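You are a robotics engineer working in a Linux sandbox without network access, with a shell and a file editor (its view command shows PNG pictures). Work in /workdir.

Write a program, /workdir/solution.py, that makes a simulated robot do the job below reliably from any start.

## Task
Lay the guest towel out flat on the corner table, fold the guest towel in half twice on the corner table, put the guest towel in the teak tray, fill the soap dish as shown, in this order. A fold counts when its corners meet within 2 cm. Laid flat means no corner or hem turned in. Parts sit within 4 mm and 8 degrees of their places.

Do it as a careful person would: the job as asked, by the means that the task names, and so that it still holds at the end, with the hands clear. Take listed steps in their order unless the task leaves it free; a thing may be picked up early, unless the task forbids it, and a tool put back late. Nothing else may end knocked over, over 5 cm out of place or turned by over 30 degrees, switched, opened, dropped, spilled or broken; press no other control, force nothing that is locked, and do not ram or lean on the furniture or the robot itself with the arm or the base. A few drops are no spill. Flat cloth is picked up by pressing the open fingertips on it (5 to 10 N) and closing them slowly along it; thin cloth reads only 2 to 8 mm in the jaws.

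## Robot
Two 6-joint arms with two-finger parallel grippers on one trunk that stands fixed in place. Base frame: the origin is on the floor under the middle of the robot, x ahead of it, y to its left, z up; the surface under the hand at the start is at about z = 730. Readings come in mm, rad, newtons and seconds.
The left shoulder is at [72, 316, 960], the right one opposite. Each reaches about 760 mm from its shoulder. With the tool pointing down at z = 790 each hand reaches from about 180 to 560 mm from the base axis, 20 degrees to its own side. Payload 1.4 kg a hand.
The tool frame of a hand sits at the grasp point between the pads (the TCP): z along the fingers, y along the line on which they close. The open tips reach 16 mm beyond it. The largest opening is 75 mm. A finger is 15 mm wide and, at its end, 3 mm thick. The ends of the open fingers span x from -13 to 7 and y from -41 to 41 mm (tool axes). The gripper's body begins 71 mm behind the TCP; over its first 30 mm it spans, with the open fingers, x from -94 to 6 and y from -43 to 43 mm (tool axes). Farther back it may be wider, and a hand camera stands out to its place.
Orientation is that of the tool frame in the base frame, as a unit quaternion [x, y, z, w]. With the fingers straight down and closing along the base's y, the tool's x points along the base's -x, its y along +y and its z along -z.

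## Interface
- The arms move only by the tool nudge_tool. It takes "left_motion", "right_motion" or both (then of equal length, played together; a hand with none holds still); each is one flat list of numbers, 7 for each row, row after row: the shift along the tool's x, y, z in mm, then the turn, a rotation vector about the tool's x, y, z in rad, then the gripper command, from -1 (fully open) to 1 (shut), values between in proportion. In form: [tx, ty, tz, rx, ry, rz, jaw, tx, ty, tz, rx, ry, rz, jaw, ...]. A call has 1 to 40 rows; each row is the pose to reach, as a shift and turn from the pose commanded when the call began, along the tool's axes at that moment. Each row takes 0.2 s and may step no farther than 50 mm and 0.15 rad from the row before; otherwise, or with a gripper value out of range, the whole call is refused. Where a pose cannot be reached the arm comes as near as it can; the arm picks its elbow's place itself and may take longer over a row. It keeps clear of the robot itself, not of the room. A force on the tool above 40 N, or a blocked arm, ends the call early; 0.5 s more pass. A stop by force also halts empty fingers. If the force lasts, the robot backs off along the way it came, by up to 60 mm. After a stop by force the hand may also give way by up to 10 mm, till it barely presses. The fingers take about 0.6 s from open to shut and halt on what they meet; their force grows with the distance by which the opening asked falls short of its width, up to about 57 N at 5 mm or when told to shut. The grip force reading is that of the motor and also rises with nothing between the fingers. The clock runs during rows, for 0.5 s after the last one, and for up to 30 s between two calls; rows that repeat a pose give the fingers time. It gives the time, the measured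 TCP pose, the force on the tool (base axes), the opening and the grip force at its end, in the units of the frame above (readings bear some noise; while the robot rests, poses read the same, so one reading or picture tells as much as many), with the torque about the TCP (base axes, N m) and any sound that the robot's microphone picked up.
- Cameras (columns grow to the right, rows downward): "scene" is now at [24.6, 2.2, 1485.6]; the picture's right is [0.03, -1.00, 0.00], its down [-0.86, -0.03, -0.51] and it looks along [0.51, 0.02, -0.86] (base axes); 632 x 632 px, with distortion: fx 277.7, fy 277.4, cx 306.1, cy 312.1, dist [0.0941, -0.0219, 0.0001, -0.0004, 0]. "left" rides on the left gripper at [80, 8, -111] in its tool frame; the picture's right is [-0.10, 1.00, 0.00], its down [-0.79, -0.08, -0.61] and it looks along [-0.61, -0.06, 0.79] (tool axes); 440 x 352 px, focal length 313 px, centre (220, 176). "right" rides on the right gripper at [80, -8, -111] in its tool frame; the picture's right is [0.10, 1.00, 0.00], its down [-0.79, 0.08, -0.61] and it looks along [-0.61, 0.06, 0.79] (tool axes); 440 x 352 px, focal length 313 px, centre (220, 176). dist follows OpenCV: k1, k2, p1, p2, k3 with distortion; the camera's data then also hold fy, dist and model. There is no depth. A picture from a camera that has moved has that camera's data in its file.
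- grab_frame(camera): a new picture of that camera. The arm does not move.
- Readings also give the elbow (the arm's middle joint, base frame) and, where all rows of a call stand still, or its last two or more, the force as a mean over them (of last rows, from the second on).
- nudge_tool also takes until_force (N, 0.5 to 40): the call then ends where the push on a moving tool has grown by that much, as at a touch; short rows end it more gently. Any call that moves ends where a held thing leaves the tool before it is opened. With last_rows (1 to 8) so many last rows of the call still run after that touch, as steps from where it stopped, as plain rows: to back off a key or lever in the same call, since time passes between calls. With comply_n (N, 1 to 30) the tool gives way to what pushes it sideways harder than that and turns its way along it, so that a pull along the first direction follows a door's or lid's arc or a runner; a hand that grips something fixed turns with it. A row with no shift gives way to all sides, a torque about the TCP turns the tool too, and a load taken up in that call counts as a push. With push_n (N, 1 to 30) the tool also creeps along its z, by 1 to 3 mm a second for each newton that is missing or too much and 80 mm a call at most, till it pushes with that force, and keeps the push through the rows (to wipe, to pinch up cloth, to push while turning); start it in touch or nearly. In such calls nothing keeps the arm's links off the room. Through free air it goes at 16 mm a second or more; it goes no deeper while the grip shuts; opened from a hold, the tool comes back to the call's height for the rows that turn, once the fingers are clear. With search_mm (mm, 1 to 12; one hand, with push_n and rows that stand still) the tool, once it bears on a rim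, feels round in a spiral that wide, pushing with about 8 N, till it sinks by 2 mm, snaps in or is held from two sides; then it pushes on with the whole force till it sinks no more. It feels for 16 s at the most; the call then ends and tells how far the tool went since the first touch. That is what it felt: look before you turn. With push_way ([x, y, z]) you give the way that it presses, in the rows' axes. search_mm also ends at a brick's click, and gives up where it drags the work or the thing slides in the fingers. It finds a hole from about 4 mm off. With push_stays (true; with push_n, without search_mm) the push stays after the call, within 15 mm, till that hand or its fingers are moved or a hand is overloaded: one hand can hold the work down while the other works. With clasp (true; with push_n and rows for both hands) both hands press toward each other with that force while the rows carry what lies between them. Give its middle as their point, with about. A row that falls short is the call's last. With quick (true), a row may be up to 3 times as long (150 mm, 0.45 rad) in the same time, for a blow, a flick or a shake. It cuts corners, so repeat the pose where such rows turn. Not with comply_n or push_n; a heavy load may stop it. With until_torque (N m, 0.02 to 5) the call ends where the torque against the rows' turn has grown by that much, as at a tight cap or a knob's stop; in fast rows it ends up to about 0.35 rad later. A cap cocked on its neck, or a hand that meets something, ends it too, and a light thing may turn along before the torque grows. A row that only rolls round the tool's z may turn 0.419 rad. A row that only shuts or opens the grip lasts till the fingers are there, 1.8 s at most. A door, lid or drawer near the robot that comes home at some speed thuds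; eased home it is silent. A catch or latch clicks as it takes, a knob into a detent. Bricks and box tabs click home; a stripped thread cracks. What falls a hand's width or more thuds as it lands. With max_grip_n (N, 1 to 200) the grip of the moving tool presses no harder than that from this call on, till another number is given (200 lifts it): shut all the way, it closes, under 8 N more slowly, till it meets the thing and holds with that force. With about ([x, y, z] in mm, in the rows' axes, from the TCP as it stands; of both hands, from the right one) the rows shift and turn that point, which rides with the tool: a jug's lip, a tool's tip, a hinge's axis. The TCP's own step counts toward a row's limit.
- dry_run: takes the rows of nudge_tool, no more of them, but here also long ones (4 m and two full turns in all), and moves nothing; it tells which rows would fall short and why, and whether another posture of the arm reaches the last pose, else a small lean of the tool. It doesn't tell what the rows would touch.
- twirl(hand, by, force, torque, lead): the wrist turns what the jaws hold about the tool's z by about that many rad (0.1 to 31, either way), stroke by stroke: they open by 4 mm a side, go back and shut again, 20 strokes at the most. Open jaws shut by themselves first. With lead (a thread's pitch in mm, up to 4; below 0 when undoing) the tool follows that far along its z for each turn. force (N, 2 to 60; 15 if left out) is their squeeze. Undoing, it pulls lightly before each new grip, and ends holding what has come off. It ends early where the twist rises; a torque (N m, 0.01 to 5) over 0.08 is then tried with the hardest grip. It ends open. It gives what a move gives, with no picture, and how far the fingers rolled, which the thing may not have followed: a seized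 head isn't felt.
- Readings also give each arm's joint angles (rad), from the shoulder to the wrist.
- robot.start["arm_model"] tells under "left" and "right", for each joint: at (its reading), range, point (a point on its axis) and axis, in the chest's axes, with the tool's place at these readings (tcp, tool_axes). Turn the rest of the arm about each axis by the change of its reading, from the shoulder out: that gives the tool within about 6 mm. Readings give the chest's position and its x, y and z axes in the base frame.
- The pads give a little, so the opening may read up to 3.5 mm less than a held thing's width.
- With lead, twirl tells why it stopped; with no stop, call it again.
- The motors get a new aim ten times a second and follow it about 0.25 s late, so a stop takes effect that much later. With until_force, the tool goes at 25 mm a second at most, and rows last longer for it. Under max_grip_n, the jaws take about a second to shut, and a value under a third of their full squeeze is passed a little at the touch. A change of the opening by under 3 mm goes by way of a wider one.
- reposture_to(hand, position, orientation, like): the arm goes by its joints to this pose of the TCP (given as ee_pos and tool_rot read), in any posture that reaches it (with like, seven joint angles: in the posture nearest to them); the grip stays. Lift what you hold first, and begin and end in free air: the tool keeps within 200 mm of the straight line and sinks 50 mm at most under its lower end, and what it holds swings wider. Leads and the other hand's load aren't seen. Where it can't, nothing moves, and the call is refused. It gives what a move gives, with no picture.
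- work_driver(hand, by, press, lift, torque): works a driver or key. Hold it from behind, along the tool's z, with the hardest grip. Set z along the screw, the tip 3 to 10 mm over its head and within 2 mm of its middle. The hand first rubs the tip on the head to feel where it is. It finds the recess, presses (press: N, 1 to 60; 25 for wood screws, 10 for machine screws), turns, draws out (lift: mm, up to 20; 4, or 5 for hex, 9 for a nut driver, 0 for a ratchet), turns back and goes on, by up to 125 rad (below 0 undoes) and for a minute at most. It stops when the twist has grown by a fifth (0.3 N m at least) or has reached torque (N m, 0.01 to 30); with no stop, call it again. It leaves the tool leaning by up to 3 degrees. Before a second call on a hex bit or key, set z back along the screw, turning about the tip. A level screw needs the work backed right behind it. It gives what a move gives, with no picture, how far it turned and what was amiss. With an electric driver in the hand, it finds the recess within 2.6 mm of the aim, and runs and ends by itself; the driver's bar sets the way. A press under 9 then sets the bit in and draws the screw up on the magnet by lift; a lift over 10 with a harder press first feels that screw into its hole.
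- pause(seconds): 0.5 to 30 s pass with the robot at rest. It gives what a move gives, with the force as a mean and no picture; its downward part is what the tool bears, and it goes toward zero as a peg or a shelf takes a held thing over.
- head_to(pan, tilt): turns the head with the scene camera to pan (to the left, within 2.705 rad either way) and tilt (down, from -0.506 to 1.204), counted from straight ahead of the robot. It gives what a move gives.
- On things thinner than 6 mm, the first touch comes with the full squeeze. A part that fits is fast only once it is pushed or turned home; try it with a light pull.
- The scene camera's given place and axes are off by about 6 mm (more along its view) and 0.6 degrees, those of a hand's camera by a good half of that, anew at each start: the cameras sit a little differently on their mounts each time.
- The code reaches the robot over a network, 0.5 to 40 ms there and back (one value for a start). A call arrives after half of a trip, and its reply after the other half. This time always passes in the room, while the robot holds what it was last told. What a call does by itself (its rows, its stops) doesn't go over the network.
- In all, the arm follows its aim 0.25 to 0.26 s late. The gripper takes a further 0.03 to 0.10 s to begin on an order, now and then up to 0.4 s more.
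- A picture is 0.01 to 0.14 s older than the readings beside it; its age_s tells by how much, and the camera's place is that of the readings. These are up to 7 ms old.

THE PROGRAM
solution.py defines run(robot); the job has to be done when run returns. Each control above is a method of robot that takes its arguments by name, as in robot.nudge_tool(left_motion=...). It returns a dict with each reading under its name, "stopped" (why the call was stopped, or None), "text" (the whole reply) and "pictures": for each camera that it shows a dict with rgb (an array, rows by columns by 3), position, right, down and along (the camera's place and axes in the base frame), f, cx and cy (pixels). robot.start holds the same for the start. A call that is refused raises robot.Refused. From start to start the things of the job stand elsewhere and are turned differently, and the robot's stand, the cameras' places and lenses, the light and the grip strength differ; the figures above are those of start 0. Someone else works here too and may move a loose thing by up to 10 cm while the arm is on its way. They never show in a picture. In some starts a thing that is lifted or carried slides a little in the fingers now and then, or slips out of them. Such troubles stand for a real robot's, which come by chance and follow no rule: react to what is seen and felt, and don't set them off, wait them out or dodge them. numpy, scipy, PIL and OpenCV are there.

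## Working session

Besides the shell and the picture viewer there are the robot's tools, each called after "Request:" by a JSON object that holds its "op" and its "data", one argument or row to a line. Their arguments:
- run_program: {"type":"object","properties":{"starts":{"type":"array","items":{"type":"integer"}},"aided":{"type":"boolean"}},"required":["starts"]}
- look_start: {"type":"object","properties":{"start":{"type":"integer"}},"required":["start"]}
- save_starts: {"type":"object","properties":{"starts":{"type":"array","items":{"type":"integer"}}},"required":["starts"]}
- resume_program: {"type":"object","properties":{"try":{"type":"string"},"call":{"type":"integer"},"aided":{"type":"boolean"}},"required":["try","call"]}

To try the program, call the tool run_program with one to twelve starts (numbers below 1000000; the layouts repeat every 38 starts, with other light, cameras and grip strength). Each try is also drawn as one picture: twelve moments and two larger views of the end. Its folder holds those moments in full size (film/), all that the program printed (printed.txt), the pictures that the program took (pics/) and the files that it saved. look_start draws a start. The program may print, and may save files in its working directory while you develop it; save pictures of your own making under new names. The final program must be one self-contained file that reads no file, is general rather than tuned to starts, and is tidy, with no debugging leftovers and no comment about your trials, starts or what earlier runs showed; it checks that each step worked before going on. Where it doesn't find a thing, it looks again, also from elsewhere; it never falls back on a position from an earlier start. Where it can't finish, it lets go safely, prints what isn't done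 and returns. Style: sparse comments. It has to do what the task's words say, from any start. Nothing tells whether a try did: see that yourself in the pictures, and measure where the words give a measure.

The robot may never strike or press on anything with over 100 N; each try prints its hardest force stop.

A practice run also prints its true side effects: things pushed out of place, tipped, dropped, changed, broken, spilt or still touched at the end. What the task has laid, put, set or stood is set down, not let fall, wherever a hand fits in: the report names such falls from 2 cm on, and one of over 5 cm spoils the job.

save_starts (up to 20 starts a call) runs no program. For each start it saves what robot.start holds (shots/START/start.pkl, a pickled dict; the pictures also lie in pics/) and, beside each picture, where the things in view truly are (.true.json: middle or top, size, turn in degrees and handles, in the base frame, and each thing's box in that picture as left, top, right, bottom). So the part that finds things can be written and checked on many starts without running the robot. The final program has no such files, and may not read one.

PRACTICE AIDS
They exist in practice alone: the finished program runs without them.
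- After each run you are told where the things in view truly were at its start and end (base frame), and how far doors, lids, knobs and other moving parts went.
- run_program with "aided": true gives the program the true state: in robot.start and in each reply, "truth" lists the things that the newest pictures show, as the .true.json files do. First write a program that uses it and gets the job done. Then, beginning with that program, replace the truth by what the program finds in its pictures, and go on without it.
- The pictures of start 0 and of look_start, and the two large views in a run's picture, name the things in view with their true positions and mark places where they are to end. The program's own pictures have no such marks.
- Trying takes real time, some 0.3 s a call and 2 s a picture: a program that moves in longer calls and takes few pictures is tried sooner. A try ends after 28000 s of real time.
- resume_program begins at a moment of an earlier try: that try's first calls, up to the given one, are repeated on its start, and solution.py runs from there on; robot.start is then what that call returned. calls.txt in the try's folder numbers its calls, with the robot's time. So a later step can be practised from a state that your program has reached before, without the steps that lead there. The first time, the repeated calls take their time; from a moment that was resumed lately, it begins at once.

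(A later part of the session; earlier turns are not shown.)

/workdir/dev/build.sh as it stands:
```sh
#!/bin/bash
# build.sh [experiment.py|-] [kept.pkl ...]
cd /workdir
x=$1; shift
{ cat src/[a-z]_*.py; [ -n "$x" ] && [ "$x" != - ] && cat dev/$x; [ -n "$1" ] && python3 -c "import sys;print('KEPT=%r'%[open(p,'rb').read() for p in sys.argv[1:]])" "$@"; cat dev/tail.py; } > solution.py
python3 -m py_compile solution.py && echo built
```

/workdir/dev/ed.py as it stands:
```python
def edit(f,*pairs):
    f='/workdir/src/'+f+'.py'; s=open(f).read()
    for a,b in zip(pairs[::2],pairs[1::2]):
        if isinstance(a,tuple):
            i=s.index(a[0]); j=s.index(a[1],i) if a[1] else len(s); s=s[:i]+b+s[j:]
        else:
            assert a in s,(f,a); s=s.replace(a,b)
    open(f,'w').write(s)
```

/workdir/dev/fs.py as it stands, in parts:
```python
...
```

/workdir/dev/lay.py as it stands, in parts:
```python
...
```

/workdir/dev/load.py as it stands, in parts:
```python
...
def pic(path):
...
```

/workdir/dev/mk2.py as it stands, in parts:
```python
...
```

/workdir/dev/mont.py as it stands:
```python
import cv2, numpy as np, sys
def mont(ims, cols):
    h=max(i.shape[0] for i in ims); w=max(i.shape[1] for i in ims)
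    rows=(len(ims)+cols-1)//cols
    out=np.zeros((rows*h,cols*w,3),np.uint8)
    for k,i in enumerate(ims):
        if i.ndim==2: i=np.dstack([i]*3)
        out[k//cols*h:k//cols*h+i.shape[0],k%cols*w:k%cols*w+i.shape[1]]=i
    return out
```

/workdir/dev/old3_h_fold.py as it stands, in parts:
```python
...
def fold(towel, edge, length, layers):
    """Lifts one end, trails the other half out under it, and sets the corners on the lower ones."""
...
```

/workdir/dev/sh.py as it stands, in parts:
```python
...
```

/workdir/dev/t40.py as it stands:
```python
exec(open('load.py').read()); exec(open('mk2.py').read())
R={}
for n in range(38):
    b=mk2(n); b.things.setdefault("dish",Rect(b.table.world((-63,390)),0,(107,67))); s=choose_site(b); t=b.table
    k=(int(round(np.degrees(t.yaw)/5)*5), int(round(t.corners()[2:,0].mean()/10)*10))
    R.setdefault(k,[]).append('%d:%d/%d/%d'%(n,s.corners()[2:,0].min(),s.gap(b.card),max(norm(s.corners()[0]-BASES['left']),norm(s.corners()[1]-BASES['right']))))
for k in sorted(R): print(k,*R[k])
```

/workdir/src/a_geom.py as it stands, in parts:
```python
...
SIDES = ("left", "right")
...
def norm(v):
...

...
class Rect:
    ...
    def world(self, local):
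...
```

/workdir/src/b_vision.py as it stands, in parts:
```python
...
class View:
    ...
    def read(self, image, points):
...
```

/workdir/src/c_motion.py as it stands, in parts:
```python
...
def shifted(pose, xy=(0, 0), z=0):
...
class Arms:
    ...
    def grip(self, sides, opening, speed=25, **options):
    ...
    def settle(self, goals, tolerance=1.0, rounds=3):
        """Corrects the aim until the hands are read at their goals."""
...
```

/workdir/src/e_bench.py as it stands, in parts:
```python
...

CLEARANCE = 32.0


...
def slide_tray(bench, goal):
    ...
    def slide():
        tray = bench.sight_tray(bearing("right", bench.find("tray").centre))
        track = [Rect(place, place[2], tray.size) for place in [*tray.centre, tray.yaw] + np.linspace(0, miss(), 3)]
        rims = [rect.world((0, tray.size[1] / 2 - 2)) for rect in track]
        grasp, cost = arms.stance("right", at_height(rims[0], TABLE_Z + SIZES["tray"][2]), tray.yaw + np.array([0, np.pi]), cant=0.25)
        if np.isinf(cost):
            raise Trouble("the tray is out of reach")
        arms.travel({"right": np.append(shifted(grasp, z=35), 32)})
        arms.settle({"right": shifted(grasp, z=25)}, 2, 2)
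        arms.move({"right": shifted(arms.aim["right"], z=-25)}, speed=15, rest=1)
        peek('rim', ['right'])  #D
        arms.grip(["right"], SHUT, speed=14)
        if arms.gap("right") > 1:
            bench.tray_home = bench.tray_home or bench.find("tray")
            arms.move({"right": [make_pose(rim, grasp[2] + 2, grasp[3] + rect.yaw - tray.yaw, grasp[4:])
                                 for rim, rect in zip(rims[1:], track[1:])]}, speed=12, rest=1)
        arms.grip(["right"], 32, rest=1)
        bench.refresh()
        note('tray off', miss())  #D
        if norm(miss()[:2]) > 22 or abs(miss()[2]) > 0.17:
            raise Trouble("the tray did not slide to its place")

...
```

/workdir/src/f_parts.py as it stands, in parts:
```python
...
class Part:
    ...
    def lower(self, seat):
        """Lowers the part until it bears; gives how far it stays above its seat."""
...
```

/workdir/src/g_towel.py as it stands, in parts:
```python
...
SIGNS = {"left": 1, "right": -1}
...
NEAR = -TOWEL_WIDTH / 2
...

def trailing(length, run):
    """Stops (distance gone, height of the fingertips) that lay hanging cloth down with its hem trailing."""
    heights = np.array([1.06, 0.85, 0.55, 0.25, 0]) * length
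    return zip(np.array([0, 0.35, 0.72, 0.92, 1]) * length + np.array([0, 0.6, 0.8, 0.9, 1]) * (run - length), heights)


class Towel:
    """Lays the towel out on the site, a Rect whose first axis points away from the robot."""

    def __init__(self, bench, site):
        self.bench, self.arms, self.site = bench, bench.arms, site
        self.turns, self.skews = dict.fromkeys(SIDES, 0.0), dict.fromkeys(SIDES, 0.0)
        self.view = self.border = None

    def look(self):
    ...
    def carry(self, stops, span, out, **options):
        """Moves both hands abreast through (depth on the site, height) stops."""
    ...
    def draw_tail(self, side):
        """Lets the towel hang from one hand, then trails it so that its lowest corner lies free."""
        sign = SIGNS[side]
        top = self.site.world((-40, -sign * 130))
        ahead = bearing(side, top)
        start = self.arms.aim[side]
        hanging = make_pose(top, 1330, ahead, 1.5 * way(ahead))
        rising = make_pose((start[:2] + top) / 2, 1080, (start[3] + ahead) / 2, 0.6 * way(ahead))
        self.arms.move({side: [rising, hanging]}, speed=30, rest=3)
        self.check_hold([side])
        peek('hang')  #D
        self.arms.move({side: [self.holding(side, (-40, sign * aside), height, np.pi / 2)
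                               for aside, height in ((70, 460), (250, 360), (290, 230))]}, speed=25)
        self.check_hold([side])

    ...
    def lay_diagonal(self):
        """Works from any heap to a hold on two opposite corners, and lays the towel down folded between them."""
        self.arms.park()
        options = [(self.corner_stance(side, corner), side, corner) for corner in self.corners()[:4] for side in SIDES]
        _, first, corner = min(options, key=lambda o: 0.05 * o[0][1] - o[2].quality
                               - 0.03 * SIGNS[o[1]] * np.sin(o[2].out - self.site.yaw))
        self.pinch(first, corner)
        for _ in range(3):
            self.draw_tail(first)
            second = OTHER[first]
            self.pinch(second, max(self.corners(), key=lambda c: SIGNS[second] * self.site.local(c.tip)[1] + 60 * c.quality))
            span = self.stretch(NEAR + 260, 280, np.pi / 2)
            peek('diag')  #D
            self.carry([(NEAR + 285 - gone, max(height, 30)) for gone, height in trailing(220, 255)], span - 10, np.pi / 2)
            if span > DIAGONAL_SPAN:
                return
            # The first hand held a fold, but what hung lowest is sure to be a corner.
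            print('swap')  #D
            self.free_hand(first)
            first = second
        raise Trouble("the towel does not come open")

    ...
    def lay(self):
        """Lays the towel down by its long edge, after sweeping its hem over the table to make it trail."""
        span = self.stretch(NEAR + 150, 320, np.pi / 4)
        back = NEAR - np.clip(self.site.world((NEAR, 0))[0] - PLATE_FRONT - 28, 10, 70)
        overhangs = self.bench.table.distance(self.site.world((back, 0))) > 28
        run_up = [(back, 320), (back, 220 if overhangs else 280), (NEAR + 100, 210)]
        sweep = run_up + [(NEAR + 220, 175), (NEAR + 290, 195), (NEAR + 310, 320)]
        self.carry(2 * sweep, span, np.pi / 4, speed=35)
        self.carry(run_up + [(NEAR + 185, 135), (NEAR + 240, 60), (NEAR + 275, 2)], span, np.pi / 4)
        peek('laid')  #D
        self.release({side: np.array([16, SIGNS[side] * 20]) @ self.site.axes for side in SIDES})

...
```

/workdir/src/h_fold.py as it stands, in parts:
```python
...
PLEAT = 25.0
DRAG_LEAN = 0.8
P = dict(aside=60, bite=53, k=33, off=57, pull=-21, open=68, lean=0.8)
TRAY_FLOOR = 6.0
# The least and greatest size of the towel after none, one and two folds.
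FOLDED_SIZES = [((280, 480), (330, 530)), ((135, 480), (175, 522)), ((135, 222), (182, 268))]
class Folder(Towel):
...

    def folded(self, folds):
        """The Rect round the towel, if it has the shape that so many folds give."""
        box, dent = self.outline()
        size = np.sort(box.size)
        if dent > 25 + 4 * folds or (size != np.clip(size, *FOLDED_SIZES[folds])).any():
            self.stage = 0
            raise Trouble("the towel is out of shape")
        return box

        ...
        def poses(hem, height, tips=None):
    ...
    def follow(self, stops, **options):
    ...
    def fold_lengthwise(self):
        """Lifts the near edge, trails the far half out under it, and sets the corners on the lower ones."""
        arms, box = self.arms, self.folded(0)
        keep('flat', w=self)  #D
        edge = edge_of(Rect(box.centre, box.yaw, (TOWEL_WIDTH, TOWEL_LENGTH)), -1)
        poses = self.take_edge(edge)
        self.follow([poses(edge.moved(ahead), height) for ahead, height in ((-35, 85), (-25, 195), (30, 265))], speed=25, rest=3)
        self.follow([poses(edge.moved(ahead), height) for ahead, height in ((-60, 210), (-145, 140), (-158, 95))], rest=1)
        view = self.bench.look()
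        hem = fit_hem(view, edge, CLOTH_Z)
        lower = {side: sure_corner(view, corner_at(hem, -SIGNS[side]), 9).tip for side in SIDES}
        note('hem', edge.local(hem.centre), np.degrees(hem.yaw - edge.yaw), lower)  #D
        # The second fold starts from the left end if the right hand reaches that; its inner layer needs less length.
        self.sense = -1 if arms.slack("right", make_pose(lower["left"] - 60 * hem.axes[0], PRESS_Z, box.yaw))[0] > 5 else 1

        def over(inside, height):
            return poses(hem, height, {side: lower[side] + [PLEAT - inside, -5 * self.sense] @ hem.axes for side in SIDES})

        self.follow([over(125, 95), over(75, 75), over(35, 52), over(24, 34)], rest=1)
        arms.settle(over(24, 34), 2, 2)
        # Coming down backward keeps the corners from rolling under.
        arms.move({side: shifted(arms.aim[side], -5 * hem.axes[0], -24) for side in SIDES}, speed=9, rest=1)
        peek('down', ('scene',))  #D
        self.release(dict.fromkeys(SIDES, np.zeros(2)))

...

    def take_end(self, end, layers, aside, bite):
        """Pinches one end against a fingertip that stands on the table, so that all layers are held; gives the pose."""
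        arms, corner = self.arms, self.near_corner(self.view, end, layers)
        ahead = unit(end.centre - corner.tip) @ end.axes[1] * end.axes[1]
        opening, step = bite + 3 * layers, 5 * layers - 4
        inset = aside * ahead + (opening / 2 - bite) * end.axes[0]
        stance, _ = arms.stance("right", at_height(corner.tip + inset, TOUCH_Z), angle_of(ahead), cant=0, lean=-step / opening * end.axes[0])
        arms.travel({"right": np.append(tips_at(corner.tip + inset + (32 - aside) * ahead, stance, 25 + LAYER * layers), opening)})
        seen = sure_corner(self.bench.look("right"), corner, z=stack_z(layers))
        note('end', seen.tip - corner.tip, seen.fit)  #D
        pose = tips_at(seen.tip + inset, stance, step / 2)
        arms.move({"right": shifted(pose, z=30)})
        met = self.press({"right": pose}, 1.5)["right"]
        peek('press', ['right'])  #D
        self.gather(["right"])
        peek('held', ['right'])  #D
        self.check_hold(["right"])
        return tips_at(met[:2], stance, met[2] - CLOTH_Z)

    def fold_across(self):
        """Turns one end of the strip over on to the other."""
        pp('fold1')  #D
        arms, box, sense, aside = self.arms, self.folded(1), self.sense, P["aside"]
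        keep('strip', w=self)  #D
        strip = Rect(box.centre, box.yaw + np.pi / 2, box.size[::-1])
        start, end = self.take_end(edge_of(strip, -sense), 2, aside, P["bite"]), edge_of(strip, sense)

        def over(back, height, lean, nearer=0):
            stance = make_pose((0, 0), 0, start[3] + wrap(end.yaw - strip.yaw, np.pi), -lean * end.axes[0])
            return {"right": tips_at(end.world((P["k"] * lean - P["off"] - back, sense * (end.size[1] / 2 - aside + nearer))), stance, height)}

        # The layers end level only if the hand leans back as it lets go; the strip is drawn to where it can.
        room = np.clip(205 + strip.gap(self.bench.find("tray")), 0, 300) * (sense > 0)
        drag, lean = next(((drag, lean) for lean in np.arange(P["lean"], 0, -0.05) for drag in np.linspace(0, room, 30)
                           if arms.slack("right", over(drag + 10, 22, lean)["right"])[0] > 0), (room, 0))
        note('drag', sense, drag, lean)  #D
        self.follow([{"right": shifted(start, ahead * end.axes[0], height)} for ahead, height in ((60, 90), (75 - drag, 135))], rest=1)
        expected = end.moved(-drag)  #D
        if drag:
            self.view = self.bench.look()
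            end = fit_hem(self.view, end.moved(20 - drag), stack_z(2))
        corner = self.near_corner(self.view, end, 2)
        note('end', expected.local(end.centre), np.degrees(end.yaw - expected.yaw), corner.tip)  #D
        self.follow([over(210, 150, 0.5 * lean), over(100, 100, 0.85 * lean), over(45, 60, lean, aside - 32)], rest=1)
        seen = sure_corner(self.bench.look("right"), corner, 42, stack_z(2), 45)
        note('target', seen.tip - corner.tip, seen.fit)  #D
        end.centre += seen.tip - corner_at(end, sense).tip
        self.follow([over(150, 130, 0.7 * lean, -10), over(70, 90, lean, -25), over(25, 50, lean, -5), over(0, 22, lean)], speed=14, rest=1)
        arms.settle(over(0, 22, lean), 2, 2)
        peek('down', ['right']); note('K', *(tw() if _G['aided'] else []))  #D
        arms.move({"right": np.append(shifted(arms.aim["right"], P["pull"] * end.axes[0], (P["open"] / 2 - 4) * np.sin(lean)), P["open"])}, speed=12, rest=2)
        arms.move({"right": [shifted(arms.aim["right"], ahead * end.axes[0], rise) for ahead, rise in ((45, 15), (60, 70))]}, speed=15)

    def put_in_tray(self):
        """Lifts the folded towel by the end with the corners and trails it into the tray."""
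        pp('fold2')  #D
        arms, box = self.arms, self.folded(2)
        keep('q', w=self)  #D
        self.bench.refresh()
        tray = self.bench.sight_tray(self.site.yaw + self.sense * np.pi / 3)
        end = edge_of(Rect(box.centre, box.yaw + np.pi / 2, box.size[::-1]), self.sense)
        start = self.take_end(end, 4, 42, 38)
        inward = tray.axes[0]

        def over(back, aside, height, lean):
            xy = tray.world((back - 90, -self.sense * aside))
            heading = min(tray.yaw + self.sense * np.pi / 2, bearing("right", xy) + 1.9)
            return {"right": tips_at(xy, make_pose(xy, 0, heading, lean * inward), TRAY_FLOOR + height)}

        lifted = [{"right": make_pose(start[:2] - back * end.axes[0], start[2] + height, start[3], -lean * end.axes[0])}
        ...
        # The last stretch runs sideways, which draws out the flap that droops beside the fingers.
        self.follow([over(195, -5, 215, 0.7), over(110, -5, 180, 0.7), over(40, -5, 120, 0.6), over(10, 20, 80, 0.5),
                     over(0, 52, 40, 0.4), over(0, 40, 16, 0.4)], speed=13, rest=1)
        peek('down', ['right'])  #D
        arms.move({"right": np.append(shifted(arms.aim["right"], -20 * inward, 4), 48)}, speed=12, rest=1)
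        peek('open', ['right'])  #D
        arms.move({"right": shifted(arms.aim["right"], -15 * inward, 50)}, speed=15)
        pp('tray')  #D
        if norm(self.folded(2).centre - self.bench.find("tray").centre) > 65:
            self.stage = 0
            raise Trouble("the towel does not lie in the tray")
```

```bash
cd /workdir; python3 dev/sh.py 4 078_start31:001:h 078_start31:012,013,016,017,020,021:h; grep -m1 "tray" <(python3 -c "
exec(open('dev/load.py').read()); t=pic('runs/078_start31/p001_s.pkl')[1]; print(t['teak tray'],t['corner table'],t['soap dish']['centre'])"); cd dev; python3 t40.py 2>&1 | cut -c1-130 | head -42
```

```text
(-45, 190) 14:61/14/731
(0, 130) 21:199/24/491
(0, 150) 18:212/25/615
(0, 160) 36:223/39/481
(0, 180) 27:227/40/502 31:224/72/621 34:226/55/480
(0, 190) 11:226/42/480 13:223/42/473 20:226/80/480
(0, 200) 10:225/33/500
(0, 210) 2:227/50/557 3:233/74/487 12:238/48/523 17:233/73/482 26:229/56/499 32:235/72/544
(0, 220) 25:242/65/491
(0, 230) 4:258/69/564
(0, 240) 7:270/72/514 15:264/50/527 30:259/76/522 35:261/48/588
(0, 250) 5:271/81/537 8:273/77/547 28:273/62/555 29:275/64/554 33:277/78/553
(0, 260) 0:281/41/533 1:278/52/526 9:280/76/528 23:283/58/531
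(0, 290) 19:315/61/586 22:316/56/563 37:310/60/556
(0, 300) 6:325/63/568
(0, 310) 16:327/47/573 24:328/77/581Traceback (most recent call last):
  File "<string>", line 2, in <module>
    exec(open('dev/load.py').read()); t=pic('runs/078_start31/p001_s.pkl')[1]; print(t['teak tray'],t['corner table'],t['soap dish']['centre'])
    ~~~~^^^^^^^^^^^^^^^^^^^^^^^^^^^^
  File "<string>", line 3, in <module>
ModuleNotFoundError: No module named 'mont'
```

View /workdir/v/s.png

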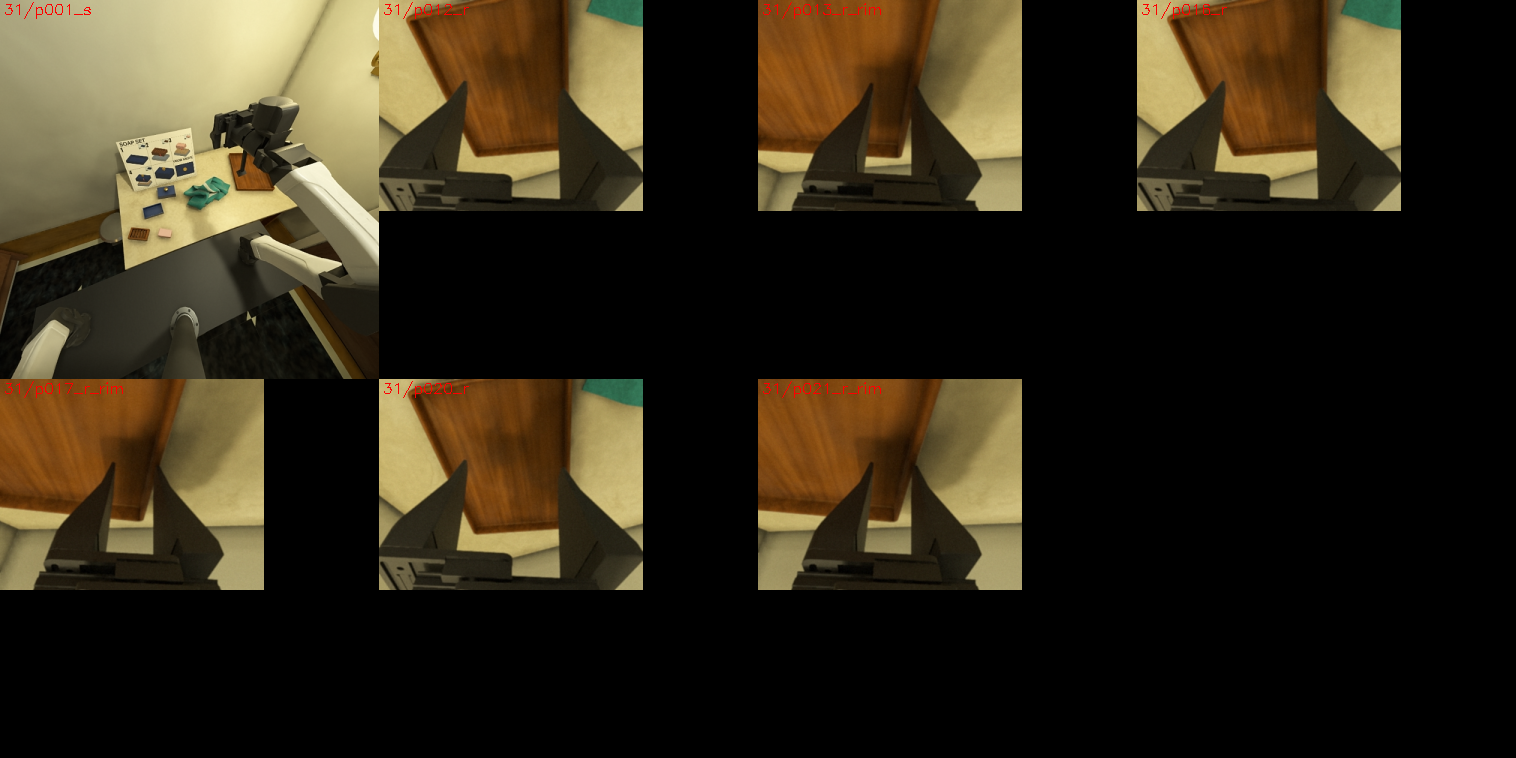

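```bash
cd /workdir; grep -h "tray seen" runs/0{66,67,78,90}*/log.txt | awk -F'[][]' '{split($2,a," "); printf "%d/%s ", a[3], $3}'; echo; python3 - <<'E'
exec(open('dev/ed.py').read())
edit('h_fold',
 'DRAG_LEAN = 0.8\nP = dict(aside=60, bite=53, k=33, off=57, pull=-21, open=68, lean=0.8)\n','END_GRIP = 43.0\n',
 'def folded(self, folds):','def folded(self, folds, leeway=0):',
 'if dent > 25 + 4 * folds or (size != np.clip(size, *FOLDED_SIZES[folds])).any():',
 'if max(dent - 25 - 4 * folds, *np.abs(size - np.clip(size, *FOLDED_SIZES[folds]))) > leeway:',
 'norm(self.folded(2).centre','norm(self.folded(2, 15).centre',
 ('        # The second fold starts from the left end','        self.sense = -1'),'        # The second fold starts from the left end if the right hand reaches that.\n',
 ('        def over(inside, height):','        arms.settle(over(24'),
'''        # The upper layer stays a little short, since it comes to lie inside the second fold.
        short = {side: np.array([9.5 - 3.5 * self.sense * SIGNS[side], 7 * self.sense]) for side in SIDES}

        def over(inside, height):
            return poses(hem, height, {side: lower[side] - (short[side] + [inside, 0]) @ hem.axes for side in SIDES})

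        self.follow([over(95, 95), over(50, 75), over(11, 52), over(0, 34)], rest=1)
''',
 'arms.settle(over(24, 34)','arms.settle(over(0, 34)',
 'def take_end(self, end, layers, aside, bite):','def take_end(self, end, layers):',
 'Pinches one end against a fingertip that stands on the table, so that all layers are held','Turns one end up against a fingertip that stands on the table, so that all layers are held',
 '        opening, step = bite + 3 * layers, 5 * layers - 4\n        inset = aside * ahead + (opening / 2 - bite) * end.axes[0]',
 '        opening, step = 42 + 2 * layers, 5 * layers - 4\n        inset = END_GRIP * ahead + (12 - opening / 2) * end.axes[0]',
 '(32 - aside) * ahead','(32 - END_GRIP) * ahead',
 'arms, box, sense, aside = self.arms, self.folded(1), self.sense, P["aside"]','arms, box, sense = self.arms, self.folded(1), self.sense',
 '2, aside, P["bite"]), edge_of','2), edge_of',
 'P["k"] * lean - P["off"] - back, sense * (end.size[1] / 2 - aside + nearer)','-14 - back, sense * (end.size[1] / 2 - END_GRIP + nearer)',
 'lean, aside - 32)','lean, 12)','over(45, 60,','over(65, 60,',
 'over(210, 150, 0.5 * lean), over(100, 100,','over(235, 155, 0.5 * lean), over(125, 105,',
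 'over(150, 130, 0.7 * lean, -10), over(70, 90, lean, -25), over(25, 50, lean, -5)','over(160, 130, 0.7 * lean, -15), over(75, 90, lean, -25), over(25, 50, lean, -3)',
 'P["pull"] * end.axes[0], (P["open"] / 2 - 4) * np.sin(lean)), P["open"])','z=13), 48)',
 'np.arange(P["lean"], 0','np.arange(0.7, 0',
 '# The layers end level only if the hand leans back as it lets go; the strip is drawn to where it can.','# The hand has to lean back as it lets go; the strip is drawn to where it can.',
 '205 + strip.gap','215 + strip.gap',
 'self.take_end(end, 4, 42, 38)','self.take_end(end, 4)')
edit('e_bench','shifted(grasp, z=35), 32)','shifted(grasp, z=40), RIM_OPENING)','arms.grip(["right"], 32, rest=1)','arms.grip(["right"], RIM_OPENING, rest=1)',
 'shifted(grasp, z=25)}','shifted(grasp, z=30)}','z=-25)','z=-30)','CLEARANCE = 32.0','CLEARANCE = 32.0\nRIM_OPENING = 54.0')
edit('g_towel',
 "        top = self.site.world((-40, -sign * 130))\n","        # The tail has to stay within reach of the left hand.\n        shift = np.clip(-self.site.centre[1] - 130, 0, 100) * (side == \"right\")\n        top = self.site.world((-40, shift - sign * 130))\n",
 '(-40, sign * aside)','(-40, shift + sign * aside)',
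 'self.carry(2 * sweep, span,','self.carry(2 * sweep, span - 12,','(NEAR + 275, 2)], span,','(NEAR + 275, 2)], span - 3,',
 'self.view = self.border = None','self.view = self.border = self.starter = None',
 '''0.05 * o[0][1] - o[2].quality
                               - 0.03 * SIGNS[o[1]] * np.sin(o[2].out - self.site.yaw))''','''0.05 * o[0][1] - o[2].quality + 0.2 * (o[1] == self.starter)
                               - 0.03 * SIGNS[o[1]] * np.sin(o[2].out - self.site.yaw))
        self.starter = first''',
 ('def trailing(','class Towel:'),'',
 'self.carry([(NEAR + 285 - gone, max(height, 30)) for gone, height in trailing(220, 255)], span - 10, np.pi / 2)',
 'stops = [(285, 233), (187, 187), (99, 121), (51, 55), (30, 30)]\n            self.carry([(NEAR + depth, height) for depth, height in stops], span - 10, np.pi / 2)')
E
dev/build.sh -
```

```text
-1/ 0.8 -2/ 0.85 -3/ 0.82 -3/ 0.82 -3/ 0.82 -1/ 0.87 0/ 0.81 0/ 0.67 0/ 0.81 -1/ 0.79 1/ 0.65 -1/ 0.77 1/ 0.77 3/ 0.72 -1/ 0.81 0/ 0.7 -3/ 0.85 -4/ 0.84 -4/ 0.82 0/ 0.63 0/ 0.87 0/ 0.6 -1/ 0.84 2/ 0.6 1/ 0.79 3/ 0.72 3/ 0.7 0/ 0.78 0/ 0.8 0/ 0.78 0/ 0.71 -3/ 0.81 0/ 0.67 -2/ 0.83 0/ 0.69 -1/ 0.8 0/ 0.82 -1/ 0.81 0/ 0.83 25/ 0.38 27/ 0.47 22/ 0.73 25/ 0.34 24/ 0.34 0/ 0.82 
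built
```

Request:
{"op": "run_program", "data": {
  "starts": [31,19,5,13,24,35],
  "aided": true
}}

```text
start 31: the program ran to its end; ended at 383 s after 211 calls; force stops 0; side effects: none; picture: runs/091_start31/film.png
truly, at the start (base frame, mm): guest towel middle [433.0, -314.0, 753.0], its own corners [[442.0, -208.0, 733.0], [400.0, -369.0, 733.0], [447.0, -489.0, 733.0], [500.0, -206.0, 733.0]], 24% lying open; corner table top [495.0, -370.0, 730.0], turned -90.0 degrees; soap drainer middle [327.0, 115.0, 741.0], turned -116.0 degrees; soap bar middle [286.0, -11.0, 740.0], turned -118.0 degrees; dish lid middle [526.0, -84.0, 756.0], turned -98.0 degrees; soap dish middle [432.0, 20.0, 738.0], turned -90.0 degrees; teak tray middle [508.0, -659.0, 744.0], turned -110.0 degrees
truly, at the end (base frame, mm): guest towel middle [367.0, -461.0, 746.0], its own corners [[343.0, -207.0, 733.0], [291.0, -615.0, 738.0], [366.0, -614.0, 733.0], [272.0, -365.0, 733.0]], 33% lying open; corner table top [495.0, -370.0, 730.0], turned -90.0 degrees; vanity tray top [501.0, -798.0, 736.0], turned -94.0 degrees; soap drainer middle [327.0, 115.0, 741.0], turned -116.0 degrees; soap bar middle [286.0, -11.0, 740.0], turned -118.0 degrees; dish lid middle [518.0, 108.0, 756.0], turned -69.0 degrees
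empty
empty
empty
! fingers do not get hold 
empty
empty
empty
! fingers do not get hold 
Stopped, as the fingers do not get hold of the towel. Not done: lay the towel flat, fold it once, fold it again, put it in the tray, put the tray back, fill the soap dish.
calls 211 sim 383.4 real 1382

start 19: the program ran to its end; ended at 323 s after 179 calls; force stops 0; side effects: none; picture: runs/091_start19/film.png
truly, at the start (base frame, mm): guest towel middle [460.0, -50.0, 753.0], its own corners [[465.0, 57.0, 733.0], [429.0, -107.0, 733.0], [483.0, -218.0, 733.0], [515.0, 73.0, 733.0]], 24% lying open; corner table top [595.0, -120.0, 730.0], turned -90.0 degrees; vanity tray top [542.0, -405.0, 736.0], turned -102.0 degrees; soap drainer middle [399.0, 346.0, 741.0], turned -128.0 degrees; soap bar middle [371.0, 181.0, 740.0], turned -34.0 degrees; dish lid middle [630.0, 238.0, 756.0], turned -87.0 degrees; teak tray middle [542.0, -405.0, 744.0], turned -102.0 degrees
truly, at the end (base frame, mm): guest towel middle [557.0, -548.0, 752.0], its own corners [[440.0, -630.0, 739.0], [428.0, -629.0, 741.0], [440.0, -626.0, 755.0], [615.0, -642.0, 739.0]], 26% lying open; corner table top [595.0, -120.0, 730.0], turned -90.0 degrees; vanity tray top [545.0, -541.0, 736.0], turned -90.0 degrees; soap drainer middle [399.0, 346.0, 741.0], turned -128.0 degrees; soap bar middle [371.0, 181.0, 740.0], turned -34.0 degrees; dish lid middle [630.0, 238.0, 756.0], turned -87.0 degrees
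fold1 30[-5,-5,-6] 21[-2,-8,-8]
fold2 10[-1,6,4] 23[7,-6,23] 30[-4,-4,-5] 21[4,-16,14]
tray 10[-12,1,2] 21[12,3,14]
calls 179 sim 323.2 real 1094

start 5: the program ran to its end; ended at 378 s after 230 calls; force stops 0; side effects: none; picture: runs/091_start5/film.png
truly, at the start (base frame, mm): guest towel middle [507.0, -83.0, 753.0], its own corners [[563.0, 7.0, 733.0], [453.0, -118.0, 733.0], [443.0, -242.0, 733.0], [615.0, -4.0, 733.0]], 24% lying open; vanity tray top [463.0, -462.0, 736.0], turned -88.0 degrees; soap drainer middle [325.0, 295.0, 741.0], turned 110.0 degrees; soap bar middle [410.0, 160.0, 740.0], turned 48.0 degrees; dish lid middle [572.0, 136.0, 756.0], turned 92.0 degrees; soap dish middle [482.0, 270.0, 738.0], turned -90.0 degrees; teak tray middle [463.0, -462.0, 744.0], turned -88.0 degrees
truly, at the end (base frame, mm): guest towel middle [454.0, -552.0, 749.0], its own corners [[342.0, -633.0, 742.0], [343.0, -630.0, 749.0], [347.0, -629.0, 758.0], [354.0, -636.0, 739.0]], 25% lying open; corner table top [545.0, -120.0, 730.0], turned -90.0 degrees; vanity tray top [467.0, -539.0, 736.0], turned -89.0 degrees; soap drainer middle [325.0, 295.0, 741.0], turned 110.0 degrees; soap bar middle [424.0, 403.0, 740.0], turned 0.0 degrees; dish lid middle [553.0, 400.0, 756.0], turned 0.0 degrees
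fold1 30[-6,-6,-4] 21[-2,-10,-9]
fold2 10[6,-3,7] 23[11,-6,17] 30[-3,-6,-4] 21[2,-9,6]
tray 10[1,3,7] 23[-7,7,19] 30[12,-3,-3] 21[4,1,9]
calls 230 sim 378.4 real 1185

start 13: the program ran to its end; ended at 373 s after 203 calls; force stops 0; side effects: none; picture: runs/091_start13/film.png
truly, at the start (base frame, mm): guest towel middle [441.0, 12.0, 753.0], its own corners [[465.0, 114.0, 733.0], [400.0, -37.0, 733.0], [431.0, -154.0, 733.0], [520.0, 121.0, 733.0]], 24% lying open; vanity tray top [449.0, -269.0, 736.0], turned -94.0 degrees; soap drainer middle [296.0, 470.0, 741.0], turned 155.0 degrees; soap bar middle [311.0, 271.0, 740.0], turned -95.0 degrees; dish lid middle [533.0, 403.0, 756.0], turned -94.0 degrees; teak tray middle [449.0, -269.0, 744.0], turned -94.0 degrees; soap dish middle [432.0, 370.0, 738.0], turned -90.0 degrees
truly, at the end (base frame, mm): guest towel middle [428.0, -452.0, 749.0], its own corners [[320.0, -545.0, 739.0], [315.0, -531.0, 745.0], [328.0, -529.0, 761.0], [328.0, -522.0, 739.0]], 26% lying open; corner table top [495.0, -20.0, 730.0], turned -90.0 degrees; vanity tray top [446.0, -445.0, 736.0], turned -90.0 degrees; soap drainer middle [296.0, 470.0, 741.0], turned 155.0 degrees; soap bar middle [311.0, 271.0, 740.0], turned -95.0 degrees; dish lid middle [533.0, 403.0, 756.0], turned -94.0 degrees
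fold1 30[-7,-2,-6] 21[-4,-8,-12]
fold2 10[1,6,20] 23[11,-12,40] 30[-5,-1,-6] 21[5,-19,14]
tray 10[-5,14,6] 23[0,-7,22] 30[8,23,0] 21[13,2,16]
calls 203 sim 373.4 real 1276

start 24: the program ran to its end; ended at 407 s after 196 calls; force stops 0; side effects: none; picture: runs/091_start24/film.png
truly, at the start (base frame, mm): guest towel middle [460.0, 30.0, 753.0], its own corners [[512.0, 121.0, 733.0], [406.0, -8.0, 733.0], [410.0, -126.0, 733.0], [560.0, 113.0, 733.0]], 24% lying open; corner table top [595.0, -20.0, 730.0], turned -90.0 degrees; vanity tray top [522.0, -286.0, 736.0], turned -98.0 degrees; soap drainer middle [427.0, 374.0, 741.0], turned -83.0 degrees; soap bar middle [325.0, 306.0, 740.0], turned 85.0 degrees; dish lid middle [624.0, 316.0, 756.0], turned -79.0 degrees; teak tray middle [522.0, -286.0, 744.0], turned -98.0 degrees; soap dish middle [532.0, 370.0, 738.0], turned -90.0 degrees
truly, at the end (base frame, mm): guest towel middle [542.0, -49.0, 737.0], its own corners [[396.0, 86.0, 733.0], [628.0, -330.0, 733.0], [373.0, -183.0, 733.0], [652.0, 202.0, 735.0]], 62% lying open; corner table top [595.0, -20.0, 730.0], turned -90.0 degrees; vanity tray top [515.0, -463.0, 736.0], turned -92.0 degrees; soap drainer middle [427.0, 374.0, 741.0], turned -83.0 degrees; soap bar middle [325.0, 306.0, 740.0], turned 85.0 degrees; dish lid middle [624.0, 316.0, 756.0], turned -79.0 degrees
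empty
empty
empty
! fingers do not get hold 
swap
swap
! towel does not lie flat
Stopped, as the towel does not lie flat. Not done: lay the towel flat, fold it once, fold it again, put it in the tray, put the tray back, fill the soap dish.
calls 196 sim 407.3 real 1592

start 35: the program ran to its end; ended at 330 s after 182 calls; force stops 0; side effects: none; picture: runs/091_start35/film.png
truly, at the start (base frame, mm): guest towel middle [443.0, -201.0, 753.0], its own corners [[443.0, -94.0, 733.0], [415.0, -258.0, 733.0], [472.0, -370.0, 733.0], [494.0, -77.0, 733.0]], 23% lying open; vanity tray top [476.0, -547.0, 736.0], turned -95.0 degrees; soap drainer middle [346.0, 197.0, 741.0], turned -78.0 degrees; soap bar middle [299.0, 83.0, 740.0], turned 99.0 degrees; dish lid middle [580.0, 170.0, 756.0], turned -90.0 degrees; soap dish middle [482.0, 170.0, 738.0], turned -90.0 degrees
truly, at the end (base frame, mm): guest towel middle [467.0, -648.0, 750.0], its own corners [[353.0, -570.0, 758.0], [357.0, -570.0, 747.0], [354.0, -580.0, 739.0], [365.0, -567.0, 762.0]], 26% lying open; corner table top [545.0, -220.0, 730.0], turned -90.0 degrees; vanity tray top [480.0, -653.0, 736.0], turned -90.0 degrees; soap drainer middle [346.0, 197.0, 741.0], turned -78.0 degrees; soap bar middle [299.0, 83.0, 740.0], turned 99.0 degrees; dish lid middle [580.0, 170.0, 756.0], turned -90.0 degrees
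fold1 30[-17,6,-2] 21[-5,1,-9]
fold2 10[-2,2,-6] 23[-3,-11,-21] 30[-4,15,8] 21[-5,2,-7]
tray 10[4,0,-11] 23[-11,-13,-23] 30[12,3,4] 21[-3,-10,-8]
calls 182 sim 330.2 real 1159
```

```bash
cd /workdir; python3 dev/t42.py $(ls runs | grep ^091); for r in runs/091*; do echo $r $(grep -E "^# (drag|TROUBLE)" $r/log.txt | cut -c3-60) $(grep -B1 r_held $r/log.txt | grep -o "g [0-9.]*$"); done
```

```text
091/13 s+1 F1 fix[ 2 -7] mov[-8 -4] | F2 al[1,7,-11] lat[-5,-6,-12] z[3,9,29,43] adj 19 max 19 | T al[7,12,0] lat[23,10,7] z[9,9,15,31] adj 24 max 24
091/19 s+1 F1 fix[ 5 -5] mov[-8 -2] | F2 al[4,10,-6] lat[-4,-3,-7] z[3,8,12,26] adj 16 max 16 | T al[175,187,175] lat[-10,-11,-14] z[9,9,11,25] adj 175 max 187
091/35 s-1 F1 fix[ 1 -5] mov[ -5 -17] | F2 al[2,3,-11] lat[-5,-7,-2] z[3,10,16,24] adj 15 max 15 | T al[-2,2,-10] lat[10,10,14] z[9,17,28,32] adj 17 max 17
091/5 s+1 F1 fix[ 6 -6] mov[-10  -2] | F2 al[6,3,-6] lat[-3,-9,-11] z[3,7,14,20] adj 12 max 14 | T al[12,11,7] lat[-3,-6,-7] z[9,12,19,28] adj 12 max 12
runs/091_start13 drag 1 258.87 0.65 g 4.3 g 8.6
runs/091_start19 drag 1 193.77 0.7 g 4.7 g 7.8
runs/091_start24 TROUBLE the fingers do not get hold of the towel TROUBLE the towel does not lie flat
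runs/091_start31 TROUBLE the fingers do not get hold of the towel TROUBLE the fingers do not get hold of the towel
runs/091_start35 drag -1 0.0 0.7 g 4.2 g 8.4
runs/091_start5 drag 1 226.2 0.7 g 4.4 g 8.5
```

```bash
cd /workdir && ls && ls runs 2>/dev/null | tail -20; wc -l src/*.py; python3 dev/fs.py 091_start24 091_start31
```

```text
__pycache__
dev
pics
runs
shots
solution.py
src
start0
v
078_start21
078_start31
079_start17
080_start17
081_start17
082_start17
083_start17
084_start17
085_start17
086_start17
087_start17
088_start17
089_start17
090_start2
091_start13
091_start19
091_start24
091_start31
091_start35
091_start5
  169 src/a_geom.py
  196 src/b_vision.py
  238 src/c_motion.py
  128 src/d_clothvision.py
  123 src/d_partvision.py
  168 src/e_bench.py
  233 src/f_parts.py
  296 src/g_towel.py
  178 src/h_fold.py
   26 src/i_main.py
 1755 total
091_start24 ! 
  r-0.05 laid043:0.55 0.62/35(260x551,117) !
091_start31 ! !
```

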